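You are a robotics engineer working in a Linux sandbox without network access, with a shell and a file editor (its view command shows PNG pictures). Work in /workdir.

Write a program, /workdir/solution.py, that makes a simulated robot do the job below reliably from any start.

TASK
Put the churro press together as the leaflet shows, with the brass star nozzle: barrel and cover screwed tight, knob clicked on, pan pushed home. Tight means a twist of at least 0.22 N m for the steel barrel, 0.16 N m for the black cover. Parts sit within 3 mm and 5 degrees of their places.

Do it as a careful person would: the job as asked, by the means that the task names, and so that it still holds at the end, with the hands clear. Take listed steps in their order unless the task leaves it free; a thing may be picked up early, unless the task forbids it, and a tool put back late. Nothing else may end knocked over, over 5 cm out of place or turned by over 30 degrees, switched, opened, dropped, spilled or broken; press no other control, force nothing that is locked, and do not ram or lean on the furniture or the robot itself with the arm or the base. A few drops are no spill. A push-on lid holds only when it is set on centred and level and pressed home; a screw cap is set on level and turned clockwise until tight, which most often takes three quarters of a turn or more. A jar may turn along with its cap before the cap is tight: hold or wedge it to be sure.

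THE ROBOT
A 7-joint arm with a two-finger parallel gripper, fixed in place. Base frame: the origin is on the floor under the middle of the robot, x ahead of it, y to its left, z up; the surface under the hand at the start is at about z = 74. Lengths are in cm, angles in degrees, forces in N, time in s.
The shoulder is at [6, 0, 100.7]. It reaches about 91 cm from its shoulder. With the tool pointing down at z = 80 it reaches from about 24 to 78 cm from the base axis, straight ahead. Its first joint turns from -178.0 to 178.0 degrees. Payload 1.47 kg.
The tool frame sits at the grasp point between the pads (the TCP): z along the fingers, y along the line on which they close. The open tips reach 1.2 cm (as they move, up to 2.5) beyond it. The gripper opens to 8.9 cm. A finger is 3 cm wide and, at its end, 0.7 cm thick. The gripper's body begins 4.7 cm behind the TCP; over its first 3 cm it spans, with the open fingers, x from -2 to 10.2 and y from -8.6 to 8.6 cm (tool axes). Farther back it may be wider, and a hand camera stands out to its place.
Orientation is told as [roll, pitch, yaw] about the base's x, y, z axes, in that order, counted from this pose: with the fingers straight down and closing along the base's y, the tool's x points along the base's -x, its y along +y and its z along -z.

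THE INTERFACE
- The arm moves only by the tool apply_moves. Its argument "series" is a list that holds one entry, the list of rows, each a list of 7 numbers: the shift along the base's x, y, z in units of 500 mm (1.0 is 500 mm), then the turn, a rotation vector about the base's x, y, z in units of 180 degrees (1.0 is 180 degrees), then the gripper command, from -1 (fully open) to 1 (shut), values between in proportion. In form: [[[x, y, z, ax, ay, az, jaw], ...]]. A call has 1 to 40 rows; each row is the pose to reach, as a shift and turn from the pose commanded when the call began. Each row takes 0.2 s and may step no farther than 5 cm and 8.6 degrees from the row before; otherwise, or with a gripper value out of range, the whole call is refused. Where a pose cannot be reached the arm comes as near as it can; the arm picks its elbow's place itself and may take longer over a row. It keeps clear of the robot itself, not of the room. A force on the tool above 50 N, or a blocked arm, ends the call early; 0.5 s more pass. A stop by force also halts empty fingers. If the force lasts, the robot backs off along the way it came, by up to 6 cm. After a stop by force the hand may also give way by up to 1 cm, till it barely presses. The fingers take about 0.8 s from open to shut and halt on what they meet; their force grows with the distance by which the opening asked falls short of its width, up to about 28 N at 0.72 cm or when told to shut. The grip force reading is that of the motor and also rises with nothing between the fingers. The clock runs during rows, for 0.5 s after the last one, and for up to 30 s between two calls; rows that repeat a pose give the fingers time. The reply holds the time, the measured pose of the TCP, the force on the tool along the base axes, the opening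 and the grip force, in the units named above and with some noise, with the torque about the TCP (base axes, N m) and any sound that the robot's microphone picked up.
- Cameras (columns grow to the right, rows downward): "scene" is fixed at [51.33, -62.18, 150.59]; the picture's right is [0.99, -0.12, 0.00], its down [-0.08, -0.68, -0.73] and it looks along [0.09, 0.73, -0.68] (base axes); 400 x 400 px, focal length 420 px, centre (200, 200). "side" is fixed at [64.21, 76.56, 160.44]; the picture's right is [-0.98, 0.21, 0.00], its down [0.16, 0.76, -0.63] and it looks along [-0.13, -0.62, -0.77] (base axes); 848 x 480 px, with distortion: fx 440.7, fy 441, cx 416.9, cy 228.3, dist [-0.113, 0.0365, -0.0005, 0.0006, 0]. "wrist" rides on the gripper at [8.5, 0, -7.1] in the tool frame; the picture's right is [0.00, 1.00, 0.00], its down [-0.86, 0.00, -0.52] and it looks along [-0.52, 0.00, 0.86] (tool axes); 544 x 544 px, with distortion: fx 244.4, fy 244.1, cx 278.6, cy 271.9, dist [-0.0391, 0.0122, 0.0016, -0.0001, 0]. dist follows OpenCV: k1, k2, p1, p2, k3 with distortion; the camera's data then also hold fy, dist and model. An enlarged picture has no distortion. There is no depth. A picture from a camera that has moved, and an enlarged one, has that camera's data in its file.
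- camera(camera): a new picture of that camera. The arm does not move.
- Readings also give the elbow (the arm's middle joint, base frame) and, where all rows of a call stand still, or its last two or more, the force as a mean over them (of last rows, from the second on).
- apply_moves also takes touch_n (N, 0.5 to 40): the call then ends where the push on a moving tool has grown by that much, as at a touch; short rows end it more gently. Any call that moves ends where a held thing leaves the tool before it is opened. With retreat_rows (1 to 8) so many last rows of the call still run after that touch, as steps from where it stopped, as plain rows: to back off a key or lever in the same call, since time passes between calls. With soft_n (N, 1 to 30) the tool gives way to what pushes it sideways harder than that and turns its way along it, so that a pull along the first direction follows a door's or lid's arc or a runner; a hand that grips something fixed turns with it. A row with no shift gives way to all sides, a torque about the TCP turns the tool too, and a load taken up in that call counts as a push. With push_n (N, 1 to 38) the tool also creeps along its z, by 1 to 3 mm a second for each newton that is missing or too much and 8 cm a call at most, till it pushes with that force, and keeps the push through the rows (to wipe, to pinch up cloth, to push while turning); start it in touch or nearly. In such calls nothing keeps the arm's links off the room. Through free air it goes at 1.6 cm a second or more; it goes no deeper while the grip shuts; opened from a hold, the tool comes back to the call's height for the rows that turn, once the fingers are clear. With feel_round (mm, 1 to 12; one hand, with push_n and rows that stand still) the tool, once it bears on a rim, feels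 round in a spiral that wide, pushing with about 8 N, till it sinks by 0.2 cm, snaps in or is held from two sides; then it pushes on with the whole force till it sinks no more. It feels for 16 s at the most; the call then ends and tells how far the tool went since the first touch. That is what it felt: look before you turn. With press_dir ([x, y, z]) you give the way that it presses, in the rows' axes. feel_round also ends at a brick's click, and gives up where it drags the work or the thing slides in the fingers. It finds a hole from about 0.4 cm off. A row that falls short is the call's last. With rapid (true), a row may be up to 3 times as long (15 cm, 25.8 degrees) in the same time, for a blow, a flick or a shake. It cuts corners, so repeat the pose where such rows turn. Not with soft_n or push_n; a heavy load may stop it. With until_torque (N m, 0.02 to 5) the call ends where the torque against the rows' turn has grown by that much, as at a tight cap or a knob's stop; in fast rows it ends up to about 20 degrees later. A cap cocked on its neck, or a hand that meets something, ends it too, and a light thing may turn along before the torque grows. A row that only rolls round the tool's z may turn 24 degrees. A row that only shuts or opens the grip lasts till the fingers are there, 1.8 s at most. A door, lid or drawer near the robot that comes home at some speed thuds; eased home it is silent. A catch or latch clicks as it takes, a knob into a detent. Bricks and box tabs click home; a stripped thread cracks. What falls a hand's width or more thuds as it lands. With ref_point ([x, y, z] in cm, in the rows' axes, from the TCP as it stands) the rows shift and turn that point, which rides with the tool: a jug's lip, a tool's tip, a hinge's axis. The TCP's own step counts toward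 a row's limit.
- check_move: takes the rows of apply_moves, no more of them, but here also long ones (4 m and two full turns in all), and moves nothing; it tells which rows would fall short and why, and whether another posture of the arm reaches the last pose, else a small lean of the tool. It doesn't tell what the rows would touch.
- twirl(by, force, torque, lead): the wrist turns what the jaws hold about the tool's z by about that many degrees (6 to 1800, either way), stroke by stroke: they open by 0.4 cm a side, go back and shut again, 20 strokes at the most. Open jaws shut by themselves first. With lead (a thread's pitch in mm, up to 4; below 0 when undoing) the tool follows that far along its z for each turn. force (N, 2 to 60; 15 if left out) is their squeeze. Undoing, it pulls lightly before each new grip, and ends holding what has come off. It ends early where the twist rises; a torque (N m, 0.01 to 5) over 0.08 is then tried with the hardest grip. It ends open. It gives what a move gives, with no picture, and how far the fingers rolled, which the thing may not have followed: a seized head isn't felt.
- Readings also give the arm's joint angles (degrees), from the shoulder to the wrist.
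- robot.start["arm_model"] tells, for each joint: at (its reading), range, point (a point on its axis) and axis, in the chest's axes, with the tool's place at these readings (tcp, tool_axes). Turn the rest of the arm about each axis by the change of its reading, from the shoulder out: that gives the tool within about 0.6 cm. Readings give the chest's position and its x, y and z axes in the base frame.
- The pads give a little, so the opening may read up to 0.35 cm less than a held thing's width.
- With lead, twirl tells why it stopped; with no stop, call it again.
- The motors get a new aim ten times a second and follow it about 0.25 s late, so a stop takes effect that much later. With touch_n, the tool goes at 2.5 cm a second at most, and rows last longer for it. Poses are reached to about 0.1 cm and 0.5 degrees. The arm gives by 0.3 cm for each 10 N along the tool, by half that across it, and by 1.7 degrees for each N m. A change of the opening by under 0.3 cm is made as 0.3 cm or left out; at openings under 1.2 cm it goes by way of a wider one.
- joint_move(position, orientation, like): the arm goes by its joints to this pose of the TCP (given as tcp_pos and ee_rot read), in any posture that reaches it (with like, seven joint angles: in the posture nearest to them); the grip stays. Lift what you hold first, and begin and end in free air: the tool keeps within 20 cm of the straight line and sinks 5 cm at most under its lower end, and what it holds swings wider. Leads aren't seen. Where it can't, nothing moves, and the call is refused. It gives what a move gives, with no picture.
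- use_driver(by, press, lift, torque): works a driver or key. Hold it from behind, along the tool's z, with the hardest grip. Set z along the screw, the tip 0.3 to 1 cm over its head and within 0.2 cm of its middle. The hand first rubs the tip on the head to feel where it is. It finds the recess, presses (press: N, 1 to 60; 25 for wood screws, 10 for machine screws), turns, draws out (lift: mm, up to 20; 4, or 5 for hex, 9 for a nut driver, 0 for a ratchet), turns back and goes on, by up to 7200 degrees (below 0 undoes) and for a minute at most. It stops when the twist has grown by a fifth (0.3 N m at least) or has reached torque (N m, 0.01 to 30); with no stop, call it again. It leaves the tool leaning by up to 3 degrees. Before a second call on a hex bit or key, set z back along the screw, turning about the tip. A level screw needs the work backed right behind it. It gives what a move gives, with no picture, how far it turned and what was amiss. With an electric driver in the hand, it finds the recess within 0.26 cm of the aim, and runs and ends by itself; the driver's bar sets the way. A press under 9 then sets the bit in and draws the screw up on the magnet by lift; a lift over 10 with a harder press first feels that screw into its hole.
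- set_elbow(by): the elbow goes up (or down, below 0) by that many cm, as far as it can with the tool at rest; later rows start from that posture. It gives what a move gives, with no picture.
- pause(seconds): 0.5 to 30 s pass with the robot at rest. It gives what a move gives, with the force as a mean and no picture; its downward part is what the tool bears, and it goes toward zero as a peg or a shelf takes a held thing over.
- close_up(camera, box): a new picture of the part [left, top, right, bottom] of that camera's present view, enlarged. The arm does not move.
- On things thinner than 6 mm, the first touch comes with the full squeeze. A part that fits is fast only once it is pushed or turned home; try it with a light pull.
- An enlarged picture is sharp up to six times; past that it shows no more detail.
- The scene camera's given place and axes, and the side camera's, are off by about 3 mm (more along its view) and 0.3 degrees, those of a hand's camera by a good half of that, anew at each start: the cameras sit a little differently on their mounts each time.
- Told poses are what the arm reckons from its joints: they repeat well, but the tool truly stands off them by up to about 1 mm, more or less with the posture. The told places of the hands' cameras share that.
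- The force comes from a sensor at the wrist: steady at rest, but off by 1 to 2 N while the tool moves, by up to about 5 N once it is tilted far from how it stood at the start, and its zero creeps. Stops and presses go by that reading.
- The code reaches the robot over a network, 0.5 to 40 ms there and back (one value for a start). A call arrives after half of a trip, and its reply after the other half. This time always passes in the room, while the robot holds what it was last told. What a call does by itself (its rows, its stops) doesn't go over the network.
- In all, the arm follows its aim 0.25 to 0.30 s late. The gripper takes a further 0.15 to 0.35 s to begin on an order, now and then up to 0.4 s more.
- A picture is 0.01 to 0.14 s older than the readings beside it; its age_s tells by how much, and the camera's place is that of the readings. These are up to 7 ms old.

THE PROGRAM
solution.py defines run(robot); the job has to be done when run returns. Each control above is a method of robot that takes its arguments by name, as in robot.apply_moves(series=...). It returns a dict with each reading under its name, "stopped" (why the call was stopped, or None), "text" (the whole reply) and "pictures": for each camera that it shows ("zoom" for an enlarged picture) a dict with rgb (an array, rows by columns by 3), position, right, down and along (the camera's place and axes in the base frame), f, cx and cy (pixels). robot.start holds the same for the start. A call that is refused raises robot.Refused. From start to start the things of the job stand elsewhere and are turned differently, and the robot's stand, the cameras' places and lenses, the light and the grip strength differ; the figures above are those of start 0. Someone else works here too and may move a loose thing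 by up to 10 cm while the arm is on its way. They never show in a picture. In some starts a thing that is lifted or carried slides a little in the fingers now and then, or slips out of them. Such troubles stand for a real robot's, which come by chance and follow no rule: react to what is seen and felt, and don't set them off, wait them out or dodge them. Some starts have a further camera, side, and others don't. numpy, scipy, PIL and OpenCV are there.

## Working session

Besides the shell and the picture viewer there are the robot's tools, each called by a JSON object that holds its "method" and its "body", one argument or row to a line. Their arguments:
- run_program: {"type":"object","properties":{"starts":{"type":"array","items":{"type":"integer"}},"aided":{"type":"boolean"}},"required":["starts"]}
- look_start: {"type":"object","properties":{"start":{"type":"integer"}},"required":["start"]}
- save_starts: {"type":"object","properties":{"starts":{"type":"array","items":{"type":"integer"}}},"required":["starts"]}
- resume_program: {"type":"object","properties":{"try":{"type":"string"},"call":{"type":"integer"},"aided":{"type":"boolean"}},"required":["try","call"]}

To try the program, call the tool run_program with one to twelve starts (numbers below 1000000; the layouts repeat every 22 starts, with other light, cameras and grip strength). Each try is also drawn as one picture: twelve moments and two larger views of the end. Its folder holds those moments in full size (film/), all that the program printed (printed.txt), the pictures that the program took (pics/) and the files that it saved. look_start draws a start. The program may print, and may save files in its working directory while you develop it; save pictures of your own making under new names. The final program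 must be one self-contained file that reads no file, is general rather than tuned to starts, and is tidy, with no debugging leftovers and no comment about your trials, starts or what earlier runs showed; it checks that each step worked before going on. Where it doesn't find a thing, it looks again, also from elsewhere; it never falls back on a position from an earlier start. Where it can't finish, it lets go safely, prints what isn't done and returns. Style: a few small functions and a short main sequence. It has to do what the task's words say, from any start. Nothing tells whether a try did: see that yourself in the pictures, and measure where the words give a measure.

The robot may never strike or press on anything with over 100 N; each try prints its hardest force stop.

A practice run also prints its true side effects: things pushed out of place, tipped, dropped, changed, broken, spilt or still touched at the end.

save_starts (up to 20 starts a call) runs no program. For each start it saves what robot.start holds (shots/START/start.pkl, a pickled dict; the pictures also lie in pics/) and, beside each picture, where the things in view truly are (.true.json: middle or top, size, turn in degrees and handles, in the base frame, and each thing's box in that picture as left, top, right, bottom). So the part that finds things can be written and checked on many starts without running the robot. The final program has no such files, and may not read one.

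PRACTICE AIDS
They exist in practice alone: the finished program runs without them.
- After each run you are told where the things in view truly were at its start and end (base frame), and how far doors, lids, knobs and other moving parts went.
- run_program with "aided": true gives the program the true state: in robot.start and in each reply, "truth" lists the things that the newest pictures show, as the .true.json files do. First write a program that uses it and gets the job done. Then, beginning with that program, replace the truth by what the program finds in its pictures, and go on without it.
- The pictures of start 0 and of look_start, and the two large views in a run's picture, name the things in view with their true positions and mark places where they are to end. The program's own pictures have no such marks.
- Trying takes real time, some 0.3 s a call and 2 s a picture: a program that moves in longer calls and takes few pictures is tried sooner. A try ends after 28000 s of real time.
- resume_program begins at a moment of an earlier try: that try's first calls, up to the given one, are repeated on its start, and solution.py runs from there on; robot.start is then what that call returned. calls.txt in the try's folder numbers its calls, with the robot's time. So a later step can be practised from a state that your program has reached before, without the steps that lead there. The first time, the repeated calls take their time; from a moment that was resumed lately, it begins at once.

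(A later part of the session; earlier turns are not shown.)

```bash
cd /workdir && cat src/d_vision.py src/e_scene.py
```

```text
# ---------------------------------------------------------------- pictures

# How far a pose may be off: shifts and turns.
LEVEL = (0.5, 0.5, 0.001, 0.01, 0.01, 10)
ASKEW = (0.5, 0.5, 0.2, 3, 3, 10)
FREE = (0.5, 0.5, 0.5, 0.01, 0.01, 0.01)
IN_HAND = (0.3, 0.1, 0.3, 2, 4, 1)
ANYHOW = (1, 1, 1, 15, 15, 15)
NEARLY = (0.2, 0.2, 0.2, 3, 3, 3)


class View:
    """A picture without distortion, with the camera's true place and the solids that may hide a thing in it."""

    def __init__(self, image, camera, focal, centre, white, screens=None):
        self.image, self.camera, self.focal, self.centre, self.white = image, camera, focal, centre, white
        self.eye, self.size, self.tones = camera[:3, 3], np.array(image.shape[1::-1]), {}
        self.screens = screens

    @classmethod
    def of(cls, picture, mount_error, white=None):
        image, focal = picture["rgb"].astype(np.float32), picture["f"]
        centre = np.array([picture["cx"], picture["cy"]]) - 0.5
        if picture.get("dist") is not None:
            lens = np.array([[focal, 0, centre[0]], [0, picture["fy"], centre[1]], [0, 0, 1]])
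            plain = np.array([[focal, 0, centre[0]], [0, focal, centre[1]], [0, 0, 1]])
            image = cv2.undistort(image, lens, np.array(picture["dist"]), None, plain)
        camera = shift(*picture["position"])
        camera[:3, :3] = Rotation.from_matrix(np.c_[picture["right"], picture["down"], picture["along"]]).as_matrix()
        return cls(image, camera @ mount_error, focal, centre, white)

    def project(self, points):
        local = (points - self.eye) @ self.camera[:3, :3]
        return self.centre + self.focal * local[..., :2] / np.maximum(local[..., 2:], 0.1)

    def on_level(self, pixels, level):
        flat = (np.asarray(pixels) - self.centre) / self.focal
        rays = flat @ self.camera[:3, :2].T + self.camera[:3, 2]
        return self.eye + rays * (level - self.eye[2]) / np.minimum(rays[..., 2:], -0.01)

    def scale_at(self, point):
        """Pixels to the cm."""
        return self.focal / max((point - self.eye) @ self.camera[:3, 2], 1.0)

    def sees(self, points):
        pixels = self.project(points)
        inside = ((pixels > 2) & (pixels < self.size - 3)).all(-1)
        return inside & ~self.screens.hide(points, self.eye) if self.screens else inside

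    def behind(self, placed):
        view = copy.copy(self)
        view.screens = Solids(placed) if placed else None
        return view

    def reduced(self, point, scale):
        """The picture at no more than about so many pixels to the cm at a point; its grain keeps the sharpest edges."""
        factor = scale / self.scale_at(point)
        if factor > 0.8:
            return self
        weighted = self.grain * np.abs(self.grain) ** 3
        image, grain = (cv2.resize(layers, None, fx=factor, fy=factor, interpolation=cv2.INTER_AREA)
                        for layers in (self.image, np.dstack([weighted.real, weighted.imag, np.abs(self.grain) ** 3])))
        view = View(image, self.camera, self.focal * factor, (self.centre + 0.5) * factor - 0.5, self.white, self.screens)
        view.grain = (grain[..., 0] + 1j * grain[..., 1]) / (grain[..., 2] + 1e-9)
        return view

    @cached_property
    def colours(self):
        red, green, blue = np.moveaxis(np.log(cv2.GaussianBlur(self.image, (0, 0), 0.7) + 4), -1, 0)
        return np.stack([red - green, blue - green, (red + green + blue) / 3], -1)

    def likeness(self, tone):
        if tone not in self.tones:
            self.tones[tone] = np.exp(-0.5 * np.square(np.square((self.colours - self.white - tone[0]) / tone[1])).sum(-1))
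        return self.tones[tone]

    def covered(self, placed):
        """Mask of the pixels that some placed blocks fill."""
        mask = np.zeros(self.size[::-1], np.uint8)
        for pose, blocks in placed:
            for block in blocks:
                points = carry(pose, skin([block], 0.4 * max(block[3:])))
                points = points[(points - self.eye) @ self.camera[:3, 2] > 1]
                if len(points) > 2:
                    cv2.fillConvexPoly(mask, cv2.convexHull(np.int32(self.project(points))), 1)
        return cv2.dilate(mask, np.ones((5, 5), np.uint8)) > 0

    @cached_property
    def grain(self):
        """Edges as complex numbers: the angle is twice that of the gradient, the size nears 1 where it is clear."""
        logs = np.log(cv2.GaussianBlur(self.image, (0, 0), 0.7) + 15)
        slopes = (cv2.Sobel(logs, -1, 1, 0) + 1j * cv2.Sobel(logs, -1, 0, 1)) / 8
        return (slopes ** 2).mean(-1) / ((np.abs(slopes) ** 2).mean(-1) + 0.03 ** 2)

    def outline(self, shape, pose):
        """A shape's edge points in view, their pixels, the normals there, and the share that is in view."""
        points, along = shape.edges(carry(inverse(pose), self.eye), self.scale_at(pose[:3, 3]) > 36)
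        seen = self.sees(carry(pose, points))
        pixels, onward = (self.project(carry(pose, (points + step * along)[seen])) for step in (0, 0.01))
        return points[seen], pixels, unit(onward - pixels)[:, ::-1] * [1, -1], seen.sum() / max(len(seen), 1)

    def nearest_edges(self, pixels, normals, reach):
        """How far along its normal the best edge lies from each pixel, and how clear it is."""
        steps = np.arange(-reach - 2, reach + 2.1, 0.5)
        lines = pixels[:, None] + steps[:, None] * normals[:, None]
        sideways = normals[:, None, ::-1] * [1, -1]
        profiles = np.mean([cv2.remap(self.image, np.float32(lines + s * sideways), None, cv2.INTER_LINEAR,
                                      borderMode=cv2.BORDER_REPLICATE) for s in (-2, -1, 0, 1, 2)], 0)
        slopes = np.linalg.norm(gaussian_filter1d(profiles, 2, axis=1, order=1), axis=2)
        before, here, after = slopes[:, 3:-5], slopes[:, 4:-4], slopes[:, 5:-3]
        merit = np.sqrt(here) * np.exp(-(steps[4:-4] / reach) ** 2) * (here > before) * (here >= after)
        peak = np.arange(len(pixels)), merit.argmax(1)
        between = (after - before)[peak] / (np.abs(2 * here - before - after)[peak] + 1e-6)
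        contrast = (merit[peak] > 0) * here[peak] / (0.006 * (profiles.mean((1, 2)) + 40))
        return steps[4:-4][peak[1]] + 0.25 * np.clip(between, -1, 1), contrast ** 2 / (1 + contrast ** 2)


def sum_over(field, pixels, weights, reach):
    """Weighted mean of a field at some pixels, for every shift of them within the reach."""
    windows = sliding_window_view(np.pad(field, reach), (2 * reach + 1,) * 2)
    columns, rows = np.int32(pixels + 0.5).T
    return np.real(np.tensordot(weights, windows[rows, columns], 1)) / len(pixels)


def score_map(view, shape, pose, reach):
    """How well edges and colour agree with a pose, for every shift of its picture by up to so many pixels."""
    _, pixels, normals, share = view.outline(shape, pose)
    faces = carry(pose, shape.faces[shape.shows(shape.faces, carry(inverse(pose), view.eye))])
    faces = view.project(faces[view.sees(faces)])
    if share < 0.3 or len(faces) < 3 or len(pixels) < 10:
        return np.zeros((2 * reach + 1,) * 2)
    edges = sum_over(view.grain, pixels, (normals @ [1, -1j]) ** 2, reach)
    return edges * (0.3 + 0.7 * sum_over(view.likeness(shape.tone), faces, np.ones(len(faces)), reach)) * min(1, share + 0.3)


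def match(view, shape, pose, reach):
    """Shift a pose, by up to the reach, to where edges and colour agree best; gives (score, pose).

    The shift is level, unless the camera looks almost level itself.
    """
    middle = carry(pose, shape.middle)
    reach = int(reach * view.scale_at(middle))
    scores = score_map(view, shape, pose, reach)
    peak = (np.array(np.unravel_index(scores.argmax(), scores.shape))[::-1] - reach) * scores.any()
    if unit(view.eye - middle)[2] < 0.4:
        return scores.max(), shift(*view.camera[:3, :2] @ peak / view.scale_at(middle)) @ pose
    return scores.max(), shift(*view.on_level(view.project(middle) + peak, middle[2]) - middle) @ pose


def match_in_space(views, shape, pose, reach):
    """Shift a pose any way, by up to the reach, to where several views agree best; gives (score, pose)."""
    middle, scores = carry(pose, shape.middle), 0.0
    steps = np.linspace(-reach, reach, 3 + 2 * int(reach * views[0].scale_at(middle)))
    shifts = np.stack(np.meshgrid(steps, steps, steps), -1).reshape(-1, 3)
    for view in views:
        columns, rows = np.int32(np.round(view.project(middle + shifts) - view.project(middle))).T
        pixels = np.abs([columns, rows]).max()
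        scores += score_map(view, shape, pose, pixels)[rows + pixels, columns + pixels] / len(views)
    scores *= shape.lowest(pose) + shifts[:, 2] > TABLE - 0.3 - 0.1 * shape.span
    return scores.max(), shift(*shifts[scores.argmax()]) @ pose


def refine(views, shape, pose, doubt, reach=0.25, axes=np.eye(3)):
    """Fit a pose to the edges in some views; doubt bounds its shift and turn along the axes. Gives (agreement, pose)."""
    middle, first = carry(pose, shape.middle), pose
    scale, change = views[0].scale_at(middle), np.zeros(6)

    def changed(by):
        return shift(*axes @ by[:3]) @ about(middle, turn(axes @ by[3:])) @ first

    def misses(by):
        moved = changed(by)
        found = np.vstack([view.project(carry(moved, points)) for view, (points, *_) in outlines])
        return ((found - pixels) * normals).sum(1) - offsets

    for width in np.geomspace(max(reach * scale, 3), 2.5, 5):
        outlines = [(view, outline) for view in views if len((outline := view.outline(shape, pose))[0]) >= 15]
        if not outlines:
            return 0.0, pose
        pixels, normals = (np.vstack([outline[i] for _, outline in outlines]) for i in (1, 2))
        offsets, clear = np.hstack([view.nearest_edges(*outline[1:3], round(width)) for view, outline in outlines])
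        slopes = np.array([misses(change + step) - misses(change) for step in 0.01 * np.eye(6)]).T / 0.01
        for narrowing in (0.6, 0.4, 0.3, 0.3):
            miss = misses(change)
            weights = clear / (1 + (miss / (narrowing * width)) ** 2) ** 2 * 30 / len(miss) / (0.3 * width) ** 2
            normal = slopes.T * weights @ slopes + np.diag(1 / np.square(doubt))
            change = change - np.linalg.solve(normal, slopes.T @ (weights * miss) + change / np.square(doubt))
        pose = changed(change)
    return np.mean(clear * (np.abs(misses(change)) < max(1.2, 0.03 * scale))) / shape.clarity, pose


def likely_spots(view, shape, allowed, count):
    """Places where a shape's colour and edges gather."""
    size = 0.6 * shape.span * view.scale_at(view.on_level(view.centre, TABLE))
    tone = view.likeness(shape.tone) * allowed
    evidence = cv2.GaussianBlur(np.float32(tone), (0, 0), size / 2)
    evidence *= cv2.GaussianBlur(np.float32(np.abs(view.grain) * tone), (0, 0), size / 2)
    floor = max(0.002, 0.05 * evidence.max())
    for _ in range(count):
        _, peak, _, spot = cv2.minMaxLoc(evidence)
        if peak < floor:
            return
        cv2.circle(evidence, spot, int(2 * size), 0, -1)
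        yield view.on_level(spot, TABLE + min(shape.height / 2, 2.5))


def ways_to_lie(shape):
    for lean in shape.leans:
        period = 360 if lean % 180 else 1 if shape.round else 180
        for yaw in range(0, period, 15 if shape.span > 4 else 30):
            yield lean, yaw


def detect(view, shape, spot, level_at):
    """The best way in which a thing can lie flat near a spot; gives (score, pose)."""
    found, plain = [], view.behind(None)
    guesses = [match(plain, shape, shape.resting(*spot[:2], level_at(spot), *way), 1 + 0.6 * shape.span)
               for way in ways_to_lie(shape)]
    for pose in foremost(guesses, 4):
        middle = carry(pose, shape.middle)
        settled = view.on_level(view.project(middle), middle[2] + level_at(middle) - shape.lowest(pose))
        pose = match(view, shape, shift(*settled - middle) @ pose, 1.0)[1]
        pose = refine([view], shape, pose, LEVEL, 0.6)[1]
        found.append((match(view, shape, pose, 0.15)[0] * (1 if tilt(pose) < 5 else 0.9), pose))
    return best(found)


def all_ways(shape):
    """Turns of a shape about its middle, spread evenly over all that differ."""
    step = 15 if shape.round else 18
    for lean, spin in itertools.product(range(0, 91 if shape.two_faced else 181, step), range(0, 1 if shape.round else 180, step)):
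        for yaw in np.linspace(0, 360, 1 + int(360 / step * np.sin(np.radians(lean))), endpoint=False):
            yield turn(UP, yaw) @ turn(Y, lean) @ turn(UP, spin) @ shift(*-shape.middle)


def unlike(shape, poses, count):
    """The first so many of some poses that are turned clearly apart."""
    kept = []
    for pose in poses:
        if all(pose[:, 2] @ other[:, 2] < 0.93 or not shape.round and abs(pose[:, 0] @ other[:, 0]) < 0.93 for other in kept):
            kept.append(pose)
            if len(kept) == count:
                break
    return kept


def weigh(views, coarse, shape, pose):
    """Fit a pose to each view by itself; gives the weight of the evidence, the score and the mean pose."""
    fits = [refine([view], shape, pose, NEARLY, 0.15) for view in views]
    scores = shape.clarity * np.array([agreement * match(view, shape, fit, 0.1)[0] for view, (agreement, fit) in zip(coarse, fits)])
    counts = np.array([len(view.outline(shape, pose)[0]) for view in views]) + 1
    weights = np.square(scores) + 1e-9
    moves = [np.r_[carry(fit - pose, shape.middle), turn_between(pose, fit)] for _, fit in fits]
    move = np.average(moves, 0, weights)
    pose = shift(*move[:3]) @ about(carry(pose, shape.middle), turn(move[3:])) @ pose
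    scores *= np.exp(-min(shape.lowest(pose) - TABLE + 0.3, 0) ** 2 / 0.5)
    return scores @ counts ** 0.4, np.average(scores, weights=counts), pose


def recognise(views, shape, spot):
    """How a thing lies near a spot, any way up and at any height, from views from several sides; gives (score, pose)."""
    rough = [view.reduced(spot, 16 / shape.span).behind(None) for view in views]
    coarse = [view.reduced(spot, 30 / shape.span ** 0.5) for view in views]
    guesses, found = [match_in_space(rough, shape, shift(*spot) @ way, 2 + 0.3 * shape.span) for way in all_ways(shape)], []
    for pose in unlike(shape, foremost(guesses, None), 20):
        pose = refine(views, shape, pose, ANYHOW, 0.12 * shape.span)[1]
        pose = match_in_space(coarse, shape, pose, 0.2 * shape.span)[1]
        found.append(weigh(views, coarse, shape, refine(coarse, shape, pose, ANYHOW, 0.06 * shape.span)[1]))
    nearby = [best(found)[2] @ about(shape.middle, turn((x, y, 0), 2.5)) for x in range(-2, 3) for y in range(-2, 3)]
    for pose in foremost([match_in_space(coarse, shape, pose, 0.7) for pose in nearby], 4):
        found.append(weigh(views, coarse, shape, pose))
    return best(found)[1:]


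def table_colour(view):
    """The colour of the table in an overview: that of its bluer pixels."""
    colours = view.colours[:view.size[1] // 2].reshape(-1, 3)
    blueness = colours[:, 1] - colours[:, 0]
    return np.median(colours[blueness > np.percentile(blueness, 95) - 0.15], axis=0)


def table_corners(view):
    """The pixels at the corners of the stretch of table that an overview shows."""
    bare = cv2.morphologyEx(np.uint8(view.likeness(BARE) > 0.5), cv2.MORPH_OPEN, np.ones((7, 7), np.uint8))
    patches = cv2.findContours(bare, cv2.RETR_EXTERNAL, cv2.CHAIN_APPROX_SIMPLE)[0]
    return cv2.convexHull(max(patches, key=cv2.contourArea))[:, 0] if patches else np.int32([view.centre])


def table_mask(view):
    return cv2.fillConvexPoly(np.zeros(view.size[::-1], np.uint8), table_corners(view), 1) > 0


def leaflet_foot(view):
    """The long straight border between table and paper; gives (score, pose of its middle)."""
    ahead, across = np.meshgrid(np.arange(65, 110, 0.25), np.arange(-60, 60, 0.5), indexing="ij")
    grid, found = np.stack([ahead, across, np.full_like(ahead, TABLE)], -1), []
    for yaw in range(-30, 31):
        turned = about((85, 0, 0), turn(UP, yaw))
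        pixels = np.float32(view.project(carry(turned, grid)))
        bare, paper = (cv2.blur(cv2.remap(np.float32(view.likeness(tone)), pixels, None, cv2.INTER_LINEAR), (1, 4))
                       for tone in (BARE, PAPER))
        border = cv2.blur(np.roll(bare, 2, axis=0) * np.roll(paper, -2, axis=0), (2 * LEAFLET_WIDTH, 1))
        found.append((border.max(), turned @ shift(*grid[np.unravel_index(border.argmax(), border.shape)])))
    return best(found)
# ---------------------------------------------------------------- what is where

OVERVIEWS = [(50, 32), (72, 7), (50, -18)]
MORE_OVERVIEWS = [(68, -25), (68, 38), (42, 5), (58, 10), (42, -30), (42, 45)]
FAINT, FAIR = 0.18, 0.28  # scores of a match
ROUGH, SURE, EXACT = 0.62, 0.78, 0.86  # agreements of a fit
SLIDE = 4.5  # how far a part may slide in the fingers


class Scene:
    """The things as last seen, and the looking that keeps them up to date."""

    def __init__(self, arm):
        self.arm = arm
        self.mount_error, self.white, self.view = np.eye(4), None, None
        self.table = self.stand = self.leaflet = None
        self.loose, self.fitted = {}, {}
        self.held = self.in_hand = self.plan = None
        self.handled, self.shunned = set(), []

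    def placed(self, but=()):
        """Every known thing that is not in the hand, as (pose, blocks)."""
        things = {**self.loose, **self.fitted}
        placed = [(pose, SHAPES[name].blocks) for name, pose in things.items() if name not in but]
        if self.stand is not None:
            pieces = {"stand": (self.stand, STAND), "plate": (self.stand @ shift(PLATE_MIDDLE), PLATE.blocks)}
            placed += [piece for name, piece in pieces.items() if name not in but]
        if self.leaflet is not None:
            placed.append((self.leaflet, LEAFLET))
        return placed

    def hand(self):
        return [(self.arm.pose, PALM + finger_blocks(self.arm.gap))]

    def screens(self, name):
        """What may hide a thing from the camera."""
        held = [(self.arm.pose @ self.in_hand, SHAPES[self.held].blocks)] if self.held not in (None, name) else []
        return self.hand() + held + self.placed((name,))

    def level_at(self, point):
        if self.stand is not None:
            x, y, _ = carry(inverse(self.stand), point)
            if abs(x - PLATE_MIDDLE) < 9 and abs(y) < 7:
                return TABLE + PLATE_TOP
        return TABLE

    def laid_flat(self, name, pose):
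        """The nearest pose in which a thing lies flat on the table or the plate, and how far that is."""
        shape, middle = SHAPES[name], carry(pose, SHAPES[name].middle)
        lean = min(shape.leans, key=lambda lean: abs(lean - tilt(pose)))
        flat = turn(unit(np.cross(UP, pose[:3, 2])), lean - tilt(pose)) @ shift(*-middle) @ pose
        flat = shift(*middle[:2], self.level_at(middle) - shape.lowest(flat)) @ flat
        return flat, np.linalg.norm(carry(flat - pose, shape.skin), axis=1).max()

    def inside_table(self, point):
        return cv2.pointPolygonTest(self.table, (float(point[0]), float(point[1])), True)

    def picture(self):
        picture = self.arm.ask("camera", camera="wrist")["pictures"]["wrist"]
        view = View.of(picture, self.mount_error, self.white)
        if self.white is None:
            self.white = view.white = table_colour(view)
        return view

    def close_up(self, name, points, margin):
        """An enlarged picture of a thing, that holds some points."""
        pixels = self.arm.wrist_pixels(np.vstack([points + margin * way for way in (X, -X, Y, -Y)]))
        size = self.arm.picture_size
        half = np.clip(np.ptp(pixels, axis=0).max() / 2, size / 12, size / 2)
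        middle = np.clip((pixels.min(0) + pixels.max(0)) / 2, half, size - half)
        picture = self.arm.ask("close_up", camera="wrist", box=[int(value) for value in (*middle - half, *middle + half)])
        self.view = View.of(picture["pictures"]["zoom"], self.mount_error, self.white).behind(self.screens(name))
        return self.view

    def measure(self, name, shape, pose, doubt, reach=1.0, axes=np.eye(3)):
        """Fit a shape that is within the reach of a pose to a close-up; gives (agreement, pose)."""
        view = self.close_up(name, carry(pose, shape.skin), reach)
        coarse = view.reduced(carry(pose, shape.middle), 40 / shape.span ** 0.5)
        matched = match(coarse, shape, pose, reach)[1]
        guesses = refine([coarse], shape, matched, doubt, 0.3, axes)[1], matched, pose
        return best(refine([view], shape, guess, doubt, 0.1, axes) for guess in guesses)

    def measure_slid(self):
        """Fit the held part, which may have slid down between the pads and swung there; gives (agreement, pose)."""
        shape, tool = SHAPES[self.held], self.arm.pose
        pose, down = tool @ self.in_hand, unit(tool[2, 1] * tool[:3, 1] - UP)
        view = self.close_up(self.held, np.vstack([carry(pose, shape.skin) + slide * down for slide in (0, SLIDE)]), 0.5)
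        coarse = view.reduced(carry(pose, shape.middle), 40 / shape.span ** 0.5)
        guesses = [shift(*slide * down) @ about(tool[:3, 3], turn(tool[:3, 1], swing)) @ pose
                   for slide in np.arange(0, SLIDE, 0.4) for swing in range(-20, 21, 10)]
        guesses = foremost([match(coarse, shape, guess, 0.3) for guess in guesses], 5)
        guesses = [refine([coarse], shape, guess, IN_HAND, 0.4, tool[:3, :3])[1] for guess in guesses]
        return best(refine([view], shape, guess, IN_HAND, 0.1, tool[:3, :3]) for guess in guesses)

    def inspect(self, name, pose):
        """Tell from a close-up how a thing lies flat near a pose; gives (score, pose)."""
        shape, middle = SHAPES[name], carry(pose, SHAPES[name].middle)
        view = self.close_up(name, carry(pose, shape.skin), 2.5)
        coarse = view.reduced(middle, 30 / shape.span ** 0.5)
        agreement, pose = refine([view], shape, detect(coarse, shape, middle, self.level_at)[1], LEVEL, 0.2)
        return agreement * shape.clarity * match(coarse, shape, pose, 0.2)[0] * self.has_room(name, pose), pose

    def has_room(self, name, pose):
        """Whether a thing could lie flat in a pose, being neither in nor on top of another thing."""
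        points = carry(pose, SHAPES[name].skin)
        points[:, 2] = SHAPES[name].lowest(pose) + 0.9
        return np.mean(Solids(FURNITURE + self.placed((name,))).distance(points) < -0.05) < 0.3

    def search(self, view, name, anywhere=False):
        """Guesses, as (score, pose), of where a thing lies in an overview: apart from the known things, or anywhere."""
        shape, others = SHAPES[name], view.hand + self.placed((name,))
        allowed = table_mask(view) & ~view.covered(view.hand if anywhere else others)
        guesses = [detect(view.behind(others), shape, spot, self.level_at) for spot in likely_spots(view, shape, allowed, 4)]
        guesses = [(score * (1 if self.has_room(name, pose) else 0.5 * anywhere), pose) for score, pose in guesses]
        return sorted((guess for guess in guesses if guess[0]), key=lambda guess: -guess[0])[:2]

    def take_stock(self, views, names):
        """Find things in some overviews; the surest claims its place first."""
        guesses = {name: self.best_guess(views, name) for name in names}
        while guesses:
            name = max(guesses, key=lambda key: guesses[key][0])
            score, pose = guesses.pop(name)
            if score < FAIR:
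                return
            self.loose[name] = pose
            taken = Solids([(pose, SHAPES[name].blocks)])
            for other, (_, guess) in guesses.items():
                if guess is not None and taken.distance(carry(guess, SHAPES[other].skin)).min() < 0:
                    guesses[other] = self.best_guess(views, other)

    def best_guess(self, views, name):
        guesses = [pose for view in views for _, pose in self.search(view, name)]
        return best((self.support(views, name, pose) or 0.0, pose) for pose in guesses)

    def support(self, views, name, pose):
        """How well the overviews that show a pose bear it out; None if none shows it."""
        views = [view.behind(view.hand + self.placed((name,))) for view in views]
        scores = [match(view, SHAPES[name], pose, 0.6)[0] for view in views if view.outline(SHAPES[name], pose)[3] > 0.6]
        return np.mean(scores) if scores else None

    def refresh(self, view):
        """Look for the things that are missing, or that an overview does not show where they were."""
        doubted = {name: pose for name, pose in self.loose.items() if (self.support([view], name, pose) or 1) < FAINT}
        self.loose = {name: pose for name, pose in self.loose.items() if name not in doubted}
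        self.take_stock([view], [name for name in SHAPES if name not in (*self.loose, *self.fitted)])
        self.loose |= {name: pose for name, pose in doubted.items() if name not in self.loose and self.has_room(name, pose)}

    def overview(self):
        view = self.picture().behind(self.hand())
        view.hand = self.hand()
        return view

    def find_fixtures(self, views):
        """Find the stand, the table and the leaflet in some overviews; tells whether the stand was there."""
        found = []
        for view in views:
            for spot in likely_spots(view, PLATE, table_mask(view), 2):
                score, plate = detect(view, PLATE, spot, lambda _: TABLE)
                for yaw in (0, 180):
                    stand = shift(*plate[:2, 3], TABLE) @ turn(UP, heading(plate[:, 0]) + yaw) @ shift(-PLATE_MIDDLE)
                    found.append((score * match(view, BOSS, stand @ shift(z=BOSS_TOP - BOSS.height), 0.8)[0], stand))
        if best(found)[0] < FAIR ** 2:
            return False
        self.stand = best(found)[1]
        self.table = cv2.convexHull(np.float32(np.vstack([view.on_level(table_corners(view), TABLE)[:, :2] for view in views])))
        score, foot = best(leaflet_foot(view) for view in views)
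        self.leaflet = foot @ turn(Y, LEAFLET_LEAN) if score > 0.15 else None
        return True
```

```bash
cd /workdir && cat src/f_plan.py src/g_moves.py
```

```text
# ---------------------------------------------------------------- planning

PAD_POINTS = list(itertools.product((0, -0.5, 0.5, -1, 1), (1.5, 0.95, 0.7, 0.45, 0.25)))
LINK_RADIUS = 4.6
HOVER = 4.0  # over the table, before a part is set down
PUSH = 5.0  # how far a part is pushed that cannot be taken


@dataclass(frozen=True)
class Plan:
    """Take a part from the start pose to the goal pose, with the tool at the hold in the part's own frame."""
    cost: float
    hold: np.ndarray = None
    opening: float = 0.0
    start: np.ndarray = None
    goal: np.ndarray = None
    final: bool = False


@cache
def holds(name):
    """The ways to hold a part, as (cost, grip, hold, opening), the firmest first."""
    part, shape, found = PARTS[name], SHAPES[name], []
    for (rank, grip), lean, (aside, depth) in itertools.product(enumerate(part.grips), part.leans, PAD_POINTS):
        hold = shift(*grip) @ tool_axes(0, lean) @ shift(-aside, 0, depth - tip_reach(part.width))
        if Solids([(hold, PALM + finger_blocks(part.width + 0.3))]).room(shape.surface) > 0.03:
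            cost = 0.1 * rank + 0.6 * abs(aside) + 0.7 / depth
            found += [(cost, grip, hold, part.width + 1.6), (cost + 0.8, grip, hold, part.width + 0.8)]
    return sorted(found, key=lambda way: way[0])


class Site:
    """A pose of a part, and how well the hand can work there."""

    def __init__(self, scene, name, poses, final=False):
        part, self.kinematics, self.shunned = PARTS[name], scene.arm.kinematics, scene.shunned
        self.width, self.poses, self.steepest = part.width, np.array(poses), 55 if final else 85
        self.before = shift(*approach(scene, name)) if final else shift(z=HOVER)
        supports = ["plate"] if scene.level_at(poses[0][:3, 3]) > TABLE else []
        if final or SHAPES[name].lowest(poses[0]) > TABLE + 4:
            supports += ["stand", *scene.fitted]
        self.solids = Solids(FURNITURE + scene.placed((name,)))
        self.neighbours = Solids([(shift(z=-1000), PLATE.blocks)] + scene.placed((name, *supports)))

    def cheapest(self, hold, opening, bound):
        """The cheapest of the poses for a hold, as (cost, pose), if one costs less than the bound."""
        tools, choice = self.poses @ hold, None
        costs = self.rough_costs(tools, opening, bound)
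        for index in np.argsort(costs):
            if costs[index] >= bound:
                break
            if (cost := costs[index] + self.closer_cost(tools[index], opening, bound - costs[index])) < bound:
                bound, choice = cost, self.poses[index]
        return bound, choice

    def rough_costs(self, tools, opening, bound):
        slack = np.minimum(self.kinematics.slack(self.before @ tools), self.kinematics.slack(tools))
        lean = np.degrees(np.arccos(np.clip(-tools[:, 2, 2], -1, 1)))
        outward = (unit(np.cross(tools[:, :3, 1], -UP)) * unit(tools[:, :3, 3] * [1, 1, 0])).sum(1)
        costs = (lean / 35) ** 2 + (tools[:, 2, 1] / 0.2) ** 2 + 0.4 * (1 - outward) + 0.5 / np.maximum(slack, 0.1)
        costs += 5 * np.minimum(unit(CAMERA) @ tools[:, 2, :3].T - 0.3, 0) ** 2
        for tool in self.shunned:
            costs += 1.5 * (np.abs(tools - tool) < [0.4, 0.4, 0.4, 2]).all((1, 2))
        costs[(slack < 0.4) | (lean > self.steepest) | (costs > bound)] = np.inf
        fair = np.flatnonzero(np.isfinite(costs))
        if len(fair):
            tips = [(x, side * (gap / 2 + out), tip_reach(gap), 1) for gap, out in ((self.width, 0), (opening, 0.7))
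                    for side in (-1, 1) for x in (-PAD, 0, PAD)]
            points = (tools[fair] @ np.transpose(tips)).transpose(0, 2, 1)[..., :3].reshape(-1, 3)
            costs[fair[self.solids.distance(points).reshape(len(fair), -1).min(1) < 0.11]] = np.inf
        return costs

    def closer_cost(self, tool, opening, bound):
        fingers, cost = carry(tool, finger_skin(opening)), 0.0
        for solids, points, least, ample in ((self.neighbours, fingers, 0.2, 1.5), (self.solids, fingers, 0.11, 0.11),
                                             (self.solids, carry(tool, HAND_SKIN), 0.4, 2.5)):
            room = min(solids.room(points - back * tool[:3, 2], ample) for back in (0, 3, 6))
            cost += 0.7 / max(room, least) - 0.7 / ample
            if room < least or cost > bound:
                return np.inf
        postures = [self.kinematics.solve(pose) for pose in (tool, self.before @ tool)]
        if any(joints is None for joints in postures) or np.abs(postures[0] - postures[1]).max() > 45:
            return np.inf
        if self.solids.room(self.kinematics.links(postures[0])[1], 10) < LINK_RADIUS + 1:
            return np.inf
        return cost + max(((joints[3:] / [160, 120, 110, 160]) ** [24, 2, 4, 6]).sum() + np.exp(-(joints[5] / 12) ** 2)
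                          for joints in postures)


def approach(scene, name):
    """From a part's place to where it is held just before it goes in."""
    return 0.3 * UP - PAN_RUN * scene.stand[:3, 0] if name == "pan" else (PARTS[name].entry - PARTS[name].seat + 0.3) * UP


def spun(name, pose):
    """The poses in which a part looks the same."""
    return [pose @ turn(UP, yaw) for yaw in range(0, 360, 15 if SHAPES[name].round else 180)]


def free_spot(scene, name, near):
    """A place on the table within easy reach, well away from other things."""
    spots = np.array([(x, y, TABLE + 1) for x in range(38, 64, 2) for y in range(-40, 45, 2)
                      if 42 < np.hypot(x, y) < 64 and scene.inside_table((x, y)) > 5 + SHAPES[name].span])
    if not len(spots):
        raise Setback("no free spot on the table")
    room = np.minimum(Solids(scene.placed((name,))).distance(spots), 8 + SHAPES[name].span)
    way = np.linalg.norm(spots - near[:3, 3], axis=1) + np.linalg.norm(spots - scene.stand[:3, 3], axis=1)
    return spots[np.argmax(room - 0.04 * way - 0.2 * np.abs(np.hypot(*spots.T[:2]) - 54)), :2]


def handy_poses(name, spot, lean):
    """Poses on a spot from which a part is easy to take again: the pan endwise, no part with its top far away."""
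    yaws = (-15, 0, 15, 165, 180, 195) if name == "pan" else range(75, 286, 15) if lean % 180 else range(0, 360, 15)
    level = TABLE + 0.9 * (lean in PARTS[name].tumbles)
    return [SHAPES[name].resting(*spot, level, lean, heading(spot) + yaw) @ turn(UP, roll)
            for yaw in yaws for roll in ((0, 180) if lean % 180 else (0,))]


def on_press(scene, name, height):
    return scene.stand @ shift(PAN_HOME if name == "pan" else 0, 0, height)


def make_plan(scene, name, detour):
    """The best next move of a part: to its place, or at the cost of a detour to where and how it is easier to take.

    With no cost for a detour, the part is only to be moved aside. Where it cannot be taken, the plan has no hold.
    """
    part, shape, lying = PARTS[name], SHAPES[name], scene.loose[name]
    spot, plan = free_spot(scene, name, lying), Plan(detour + 45)
    goals = [(0, spun(name, on_press(scene, name, part.seat)), True)] if detour else []
    goals += [(detour + 12 * np.ceil(lean / 100) + lean / 30, handy_poses(name, spot, lean), False)
              for lean in sorted({*shape.leans, *part.tumbles}) if lean < tilt(lying) + 20]
    for extra, poses, final in goals:
        sources = {grip: Site(scene, name, [pose @ about(grip, turn(X, roll)) for pose in spun(name, lying)
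                                            for roll in ((0,) if final else part.rolls)]) for grip in part.grips}
        target = Site(scene, name, poses, final)
        for cost, grip, hold, opening in holds(name):
            if extra + cost > plan.cost:
                break
            if final and part.twist and np.abs(hold[:2, 2:]).max() > 0.01:
                continue
            left = plan.cost - extra - cost
            if np.isfinite(target.rough_costs(target.poses @ hold, opening, left)).any():
                taking, start = sources[grip].cheapest(hold, opening, left)
                putting, goal = target.cheapest(hold, opening, left - taking) if start is not None else (0, None)
                if goal is not None:
                    plan = Plan(extra + cost + taking + putting, hold, opening, start, goal, final)
    return plan


def finger_behind(surface, point, way, axes):
    """The pose in which the shut fingers reach down to a point's level, just short of a surface that lies ahead."""
    fingers = carry(axes, finger_skin(0.0))
    tool = shift(*point - fingers[fingers[:, 2] < fingers[:, 2].min() + 0.05].mean(0)) @ axes
    solids = Solids([(tool, finger_blocks(0.0))])
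    for back in np.arange(0, 15, 0.3):
        if solids.room(surface + back * way) > 0.5:
            return shift(*-back * way) @ tool if back else None
    return None


def make_push(scene, name):
    """Poses of the tool between which its shut fingers push a part, or draw a hollow one, to an easier place."""
    shape, lying, choices = SHAPES[name], scene.loose[name], []
    site, surface = Site(scene, name, [lying]), carry(lying, shape.surface)
    site.width, foot = 0.0, np.r_[carry(lying, shape.middle)[:2], shape.lowest(lying)]
    for yaw in range(0, 360, 30):
        way, aside = turn(UP, yaw)[:3, :2].T
        rooms = [site.neighbours.room(surface + step * way) for step in np.linspace(0, PUSH, 5)]
        if min(rooms) > min(rooms[0] - 0.4, 0.3):
            gain = rooms[-1] + np.subtract(*((np.hypot(*(foot + step * way)[:2]) - 55) ** 2 / 40 for step in (0, PUSH)))
            front = foot + 0.7 * ((surface - foot) @ way).max() * way
            choices += [(abs(off) + height - 2 * gain + (lean / 35) ** 2, front + off * shape.span * aside + height * UP,
                         way, tool_axes(turned, lean))
                        for off in (0, -0.2, 0.2, -0.6, 0.6) for height in (0.3, 0.9)
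                        for turned in range(0, 360, 45) for lean in (0, 30, 55)]
    bound, push = np.inf, None
    for cost, point, way, axes in sorted(choices, key=lambda choice: choice[0]):
        if cost < bound and (start := finger_behind(surface, point, way, axes)) is not None:
            tools = np.array([shift(*step * way) @ start for step in (0, PUSH / 2, PUSH)])
            cost += site.rough_costs(tools, 0.0, 20).max()
            if cost < bound and (cost := cost + max(site.closer_cost(tool, 0.0, 20) for tool in tools)) < bound:
                bound, push = cost, tools[::2]
    return push


def hemmed_in(scene, name):
    """Whether the press, as it will stand when a part's turn comes, leaves no good way to take that part."""
    earlier, later = list(itertools.takewhile(lambda other: other != name, PARTS)), copy.copy(scene)
    if name not in scene.loose or distance(scene.loose[name], scene.stand) > 18:
        return False
    later.fitted = {other: on_press(scene, other, PARTS[other].home) for other in earlier}
    later.loose = {other: pose for other, pose in scene.loose.items() if other not in earlier}
    return make_plan(later, name, 0).cost > make_plan(scene, name, 0).cost + 3
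# ---------------------------------------------------------------- moving about

STRAY = 10  # how far a loose thing may have been moved unseen
SIDES = [(0, 22), (0, -22), (60, 22), (-60, 22), (60, -22), (-60, -22), (0, -40), (140, 50), (-140, 50), (90, 45), (-90, 45)]


def drawn_in(kinematics, tool):
    """The tool's pose, as much nearer to the robot as the reach demands."""
    nearer = (shift(*-by * unit(tool[:3, 3] * [1, 1, 0])) @ tool for by in np.arange(0, 50, 0.5))
    return next((pose for pose in nearer if kinematics.slack(pose) > 0.7), tool)


def raised(kinematics, tool, height):
    return drawn_in(kinematics, shift(z=height - tool[2, 3]) @ tool) if height > tool[2, 3] else tool


def straightened(kinematics, start, end, splits):
    """Postures from one to another, with more in between that keep the tool on an even course."""
    if not splits:
        return [start, end]
    poses = np.array([kinematics.forward(joints)[0] for joints in (start, end, (start + end) / 2)])
    first, last, middle = Rotation.from_matrix(poses[:, :3, :3]).as_quat()
    wanted = (poses[0] + poses[1]) / 2
    wanted[:2, 3] = unit(unit(poses[:2, :2, 3]).sum(0)) * np.hypot(*poses[:2, :2, 3].T).mean()
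    wanted[:3, :3] = Rotation.from_quat(first * np.sign(first @ middle) + last * np.sign(last @ middle)).as_matrix()
    if (half := kinematics.solve(wanted, (start + end) / 2)) is None:
        return [start, end]
    return straightened(kinematics, start, half, splits - 1) + straightened(kinematics, half, end, splits - 1)[1:]


def way_is_clear(scene, postures, solids, least, ample):
    """Whether hand, load and arm keep their distance along some postures; near the ends less will do."""
    arm, rooms, places = scene.arm, [], []
    points = np.vstack([HAND_SKIN, finger_skin(round(arm.gap, 1))] +
                       ([carry(scene.in_hand, SHAPES[scene.held].skin)] if scene.held else []))
    for start, end in zip(postures, postures[1:]):
        for joints in np.linspace(start, end, 3 + int(np.abs(end - start).max() / 3)):
            tool, balls = arm.kinematics.links(joints)
            rooms.append(min(solids.room(carry(tool, points)), solids.room(balls, 10) - LINK_RADIUS))
            places.append(tool[:3, 3])
            if rooms[-1] < least:
                return False
    needs = [0.7 * rooms[i] - 0.1 + 0.15 * np.linalg.norm(np.array(places) - places[i], axis=1) for i in (0, -1)]
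    return (rooms >= np.minimum(np.minimum(*needs), ample)).all()


def clear_leg(scene, start, end, *room):
    ways = (straightened(scene.arm.kinematics, start, end, splits) for splits in range(3))
    return next((way[1:] for way in ways if way_is_clear(scene, way, *room)), None)


def maybe_taken(scene):
    """The room that loose parts may take up by now: anywhere near where they were seen, or anywhere at all."""
    unseen = max([3] + [SHAPES[name].height for name in PARTS if name not in (*scene.loose, *scene.fitted, scene.held)])
    placed = [(shift(z=unseen) @ pose, blocks) for pose, blocks in FURNITURE]
    for name in PARTS.keys() & scene.loose.keys():
        x, y, z = carry(scene.loose[name], SHAPES[name].skin).T
        placed.append((shift(x.mean(), y.mean()), [drum(STRAY + np.hypot(np.ptp(x), np.ptp(y)) / 2, TABLE, z.max())]))
    return placed


def route(scene, tool, ample=3.5):
    """Postures that lead to a pose, no higher than it takes to clear what is in between."""
    arm, kinematics = scene.arm, scene.arm.kinematics
    near = Solids(FURNITURE + scene.placed()), -2, 0.6 * ample
    far = Solids(maybe_taken(scene) + scene.placed()), 0.5, ample
    if (goal := kinematics.solve(tool)) is None:
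        return None
    for height in (TABLE, *range(82, 125, 3)):
        up, over = raised(kinematics, arm.pose, height), raised(kinematics, tool, height)
        way = [arm.joints, arm.joints if distance(up, arm.pose) < 0.01 else kinematics.solve(up, arm.joints),
               kinematics.solve(over, goal), goal]
        if any(joints is None for joints in way):
            continue
        legs = zip(way, way[1:], (near, far if distance(up, over) > 10 else near, near))
        legs = [clear_leg(scene, start, end, *room) for start, end, room in legs if np.abs(end - start).max() > 0.1]
        if all(legs):
            return sum(legs, []) or [goal]
    return route(scene, tool, ample - 1.2) if ample > 2 else None


def travel(scene, tool):
    """Go to a pose in free air, or as near to it as the arm reaches."""
    if (postures := route(scene, drawn_in(scene.arm.kinematics, tool))) is None:
        raise Setback("no clear way for the arm")
    scene.arm.follow(postures)


def viewpoint(point, far, yaw, slant=0.0):
    """The tool's pose with the camera that far from a point, looking down at it and back by the slant."""
    axes = tool_axes(yaw, CAMERA_LEAN - slant)
    return shift(*point + far * carry(axes @ turn(Y, -CAMERA_LEAN), -UP)) @ axes @ shift(*-CAMERA)


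def each_view(scene, tools):
    """Go to each of some poses of the tool in turn, leaving out those that the arm has no room for or no way to."""
    for tool in tools:
        postures = route(scene, tool) if np.hypot(*tool[:2, 3]) > 30 else None
        if postures is not None and way_is_clear(scene, postures[-1:] * 2, Solids(FURNITURE + scene.placed()), 2, 0):
            scene.arm.follow(postures)
            yield tool


def overviews(scene, places):
    tools = [viewpoint(np.array([x, y, TABLE]), 42, heading([x - 6, y])) for x, y in places]
    return (scene.overview() for _ in each_view(scene, tools))


def sides(scene, name, point, far):
    """Go to poses from which the camera sees a thing from different sides, the least hidden first."""
    tools = [viewpoint(point, far, heading(point) + aside, slant) for aside, slant in SIDES]
    others, around = Solids(scene.placed((name,))), point + 0.6 * SHAPES[name].radius * np.array([X, -X, Y, -Y, UP])
    return each_view(scene, sorted(tools, key=lambda tool: others.hide(around, carry(tool, CAMERA)).sum()))


def survey(scene):
    """Find the stand, the leaflet and the loose things, looking from more places while one is missing."""
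    views, names = [], [name for name in SHAPES if name not in scene.fitted]
    for places in (OVERVIEWS, MORE_OVERVIEWS[:3], MORE_OVERVIEWS[3:]):
        views += overviews(scene, places)
        if scene.stand is not None or scene.find_fixtures(views):
            scene.loose = {}
            scene.take_stock(views, names)
            if len(scene.loose) == len(names):
                return
    if scene.stand is None:
        raise Setback("the stand is nowhere to be seen")


def confirm(scene, name):
    """Look at a part and its neighbours from close by; tells whether it lies flat about where it is thought to."""
    known = scene.loose[name]
    for _ in itertools.islice(sides(scene, name, carry(known, SHAPES[name].middle), 30), 2):
        scene.refresh(scene.overview())
        score, pose = scene.inspect(name, scene.loose.get(name, known))
        if score > FAIR:
            scene.loose[name] = pose
            return True
    return False


def study(scene, name, spot):
    """Tell how a part lies near a spot, from close-ups from three sides; gives (score, pose)."""
    views = []
    for _ in itertools.islice(sides(scene, name, spot, 30), 3):
        if not views:
            scene.arm.grip(FULL_GAP)
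            scene.refresh(scene.overview())
        views.append(scene.close_up(name, spot[None], SHAPES[name].span + 3))
    return recognise(views, SHAPES[name], spot) if len(views) > 1 else (0.0, None)


def clues(scene, name):
    """Spots where a part may lie, the likelier first."""
    shape, faint = SHAPES[name], []
    press = carry(scene.stand, [(0, 0, PARTS[name].seat + shape.height / 2), (0, 0, 2), (0, -3.5, 7.5), (0, 3.5, 7.5)])
    last = scene.arm.pose[:3, 3]
    if name in scene.loose:
        yield (last := carry(scene.loose[name], shape.middle))
    if np.hypot(*(last - press[0])[:2]) < 3:
        yield press[0]
    for view in overviews(scene, sorted(OVERVIEWS + MORE_OVERVIEWS, key=lambda place: np.hypot(*(place - last[:2])))):
        for anywhere in (False, True):
            guesses = [(score, carry(pose, shape.middle)) for score, pose in scene.search(view, name, anywhere)]
            yield from (spot for score, spot in guesses if score > FAIR)
            faint += guesses
    yield from press
    yield from foremost(faint, 12)


def locate(scene, name):
    """Make sure where and how a part lies; search the table and the press for it if need be."""
    if name in scene.loose and name not in scene.handled and confirm(scene, name):
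        return
    tried, found = [], []
    for spot in clues(scene, name):
        if all(np.linalg.norm(spot - other) > 1.5 for other in tried):
            tried.append(spot)
            found.append(study(scene, name, spot))
            if best(found)[0] > FAIR:
                break
    score, pose = best(found)
    if score < 0.75 * FAIR:
        scene.loose = {}
        raise Setback(f"the {name} is nowhere to be seen")
    if scene.laid_flat(name, pose)[1] > 0.3:
        for _ in itertools.islice(sides(scene, name, carry(pose, SHAPES[name].middle), 17), 1):
            pose = best([(SURE, pose), scene.measure(name, SHAPES[name], pose, ASKEW, 0.5)])[1]
    flat, off = scene.laid_flat(name, pose)
    scene.loose[name] = flat if off < 0.3 else shift(z=max(0, TABLE - SHAPES[name].lowest(pose))) @ pose


def calibrate(scene):
    """Find how the camera sits on its mount, and where the boss is, from views of the boss from near and far."""
    boss, rows, sights = scene.stand @ shift(z=BOSS_TOP), [0.25 * np.eye(8)[2:]], [np.zeros(6)]
    point, bearing = boss[:3, 3], heading(boss[:, 3])
    near = [shift(*point) @ tool_axes(bearing + yaw) @ shift(x, y, -5) for yaw, x, y in ((-80, -5, 2), (0, 0, 0), (80, -5, -2))]
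    for _ in each_view(scene, near + [viewpoint(point, 30, bearing + 50, 22), viewpoint(point, 30, bearing, -22)]):
        agreement, seen = scene.measure("stand", BORE, boss, FREE)
        if agreement > EXACT:
            axes, ray = scene.view.camera[:3, :3], seen[:3, 3] - scene.view.eye
            weights = np.eye(3) - (1 - 4 / np.linalg.norm(ray)) * np.outer(unit(ray), unit(ray))
            rows.append(weights @ np.c_[np.eye(3)[:, :2], -axes, -np.radians(np.cross(axes.T, ray).T)])
            sights.append(weights @ (seen[:3, 3] - point[2] * UP))
    if len(sights) < 5:
        scene.stand = None
        raise Setback("the boss is not clear to see")
    fit = np.linalg.lstsq(np.vstack(rows), np.hstack(sights), rcond=None)[0]
    scene.stand[:2, 3] = fit[:2]
    scene.mount_error = scene.mount_error @ shift(*fit[2:5]) @ turn(fit[5:])
```

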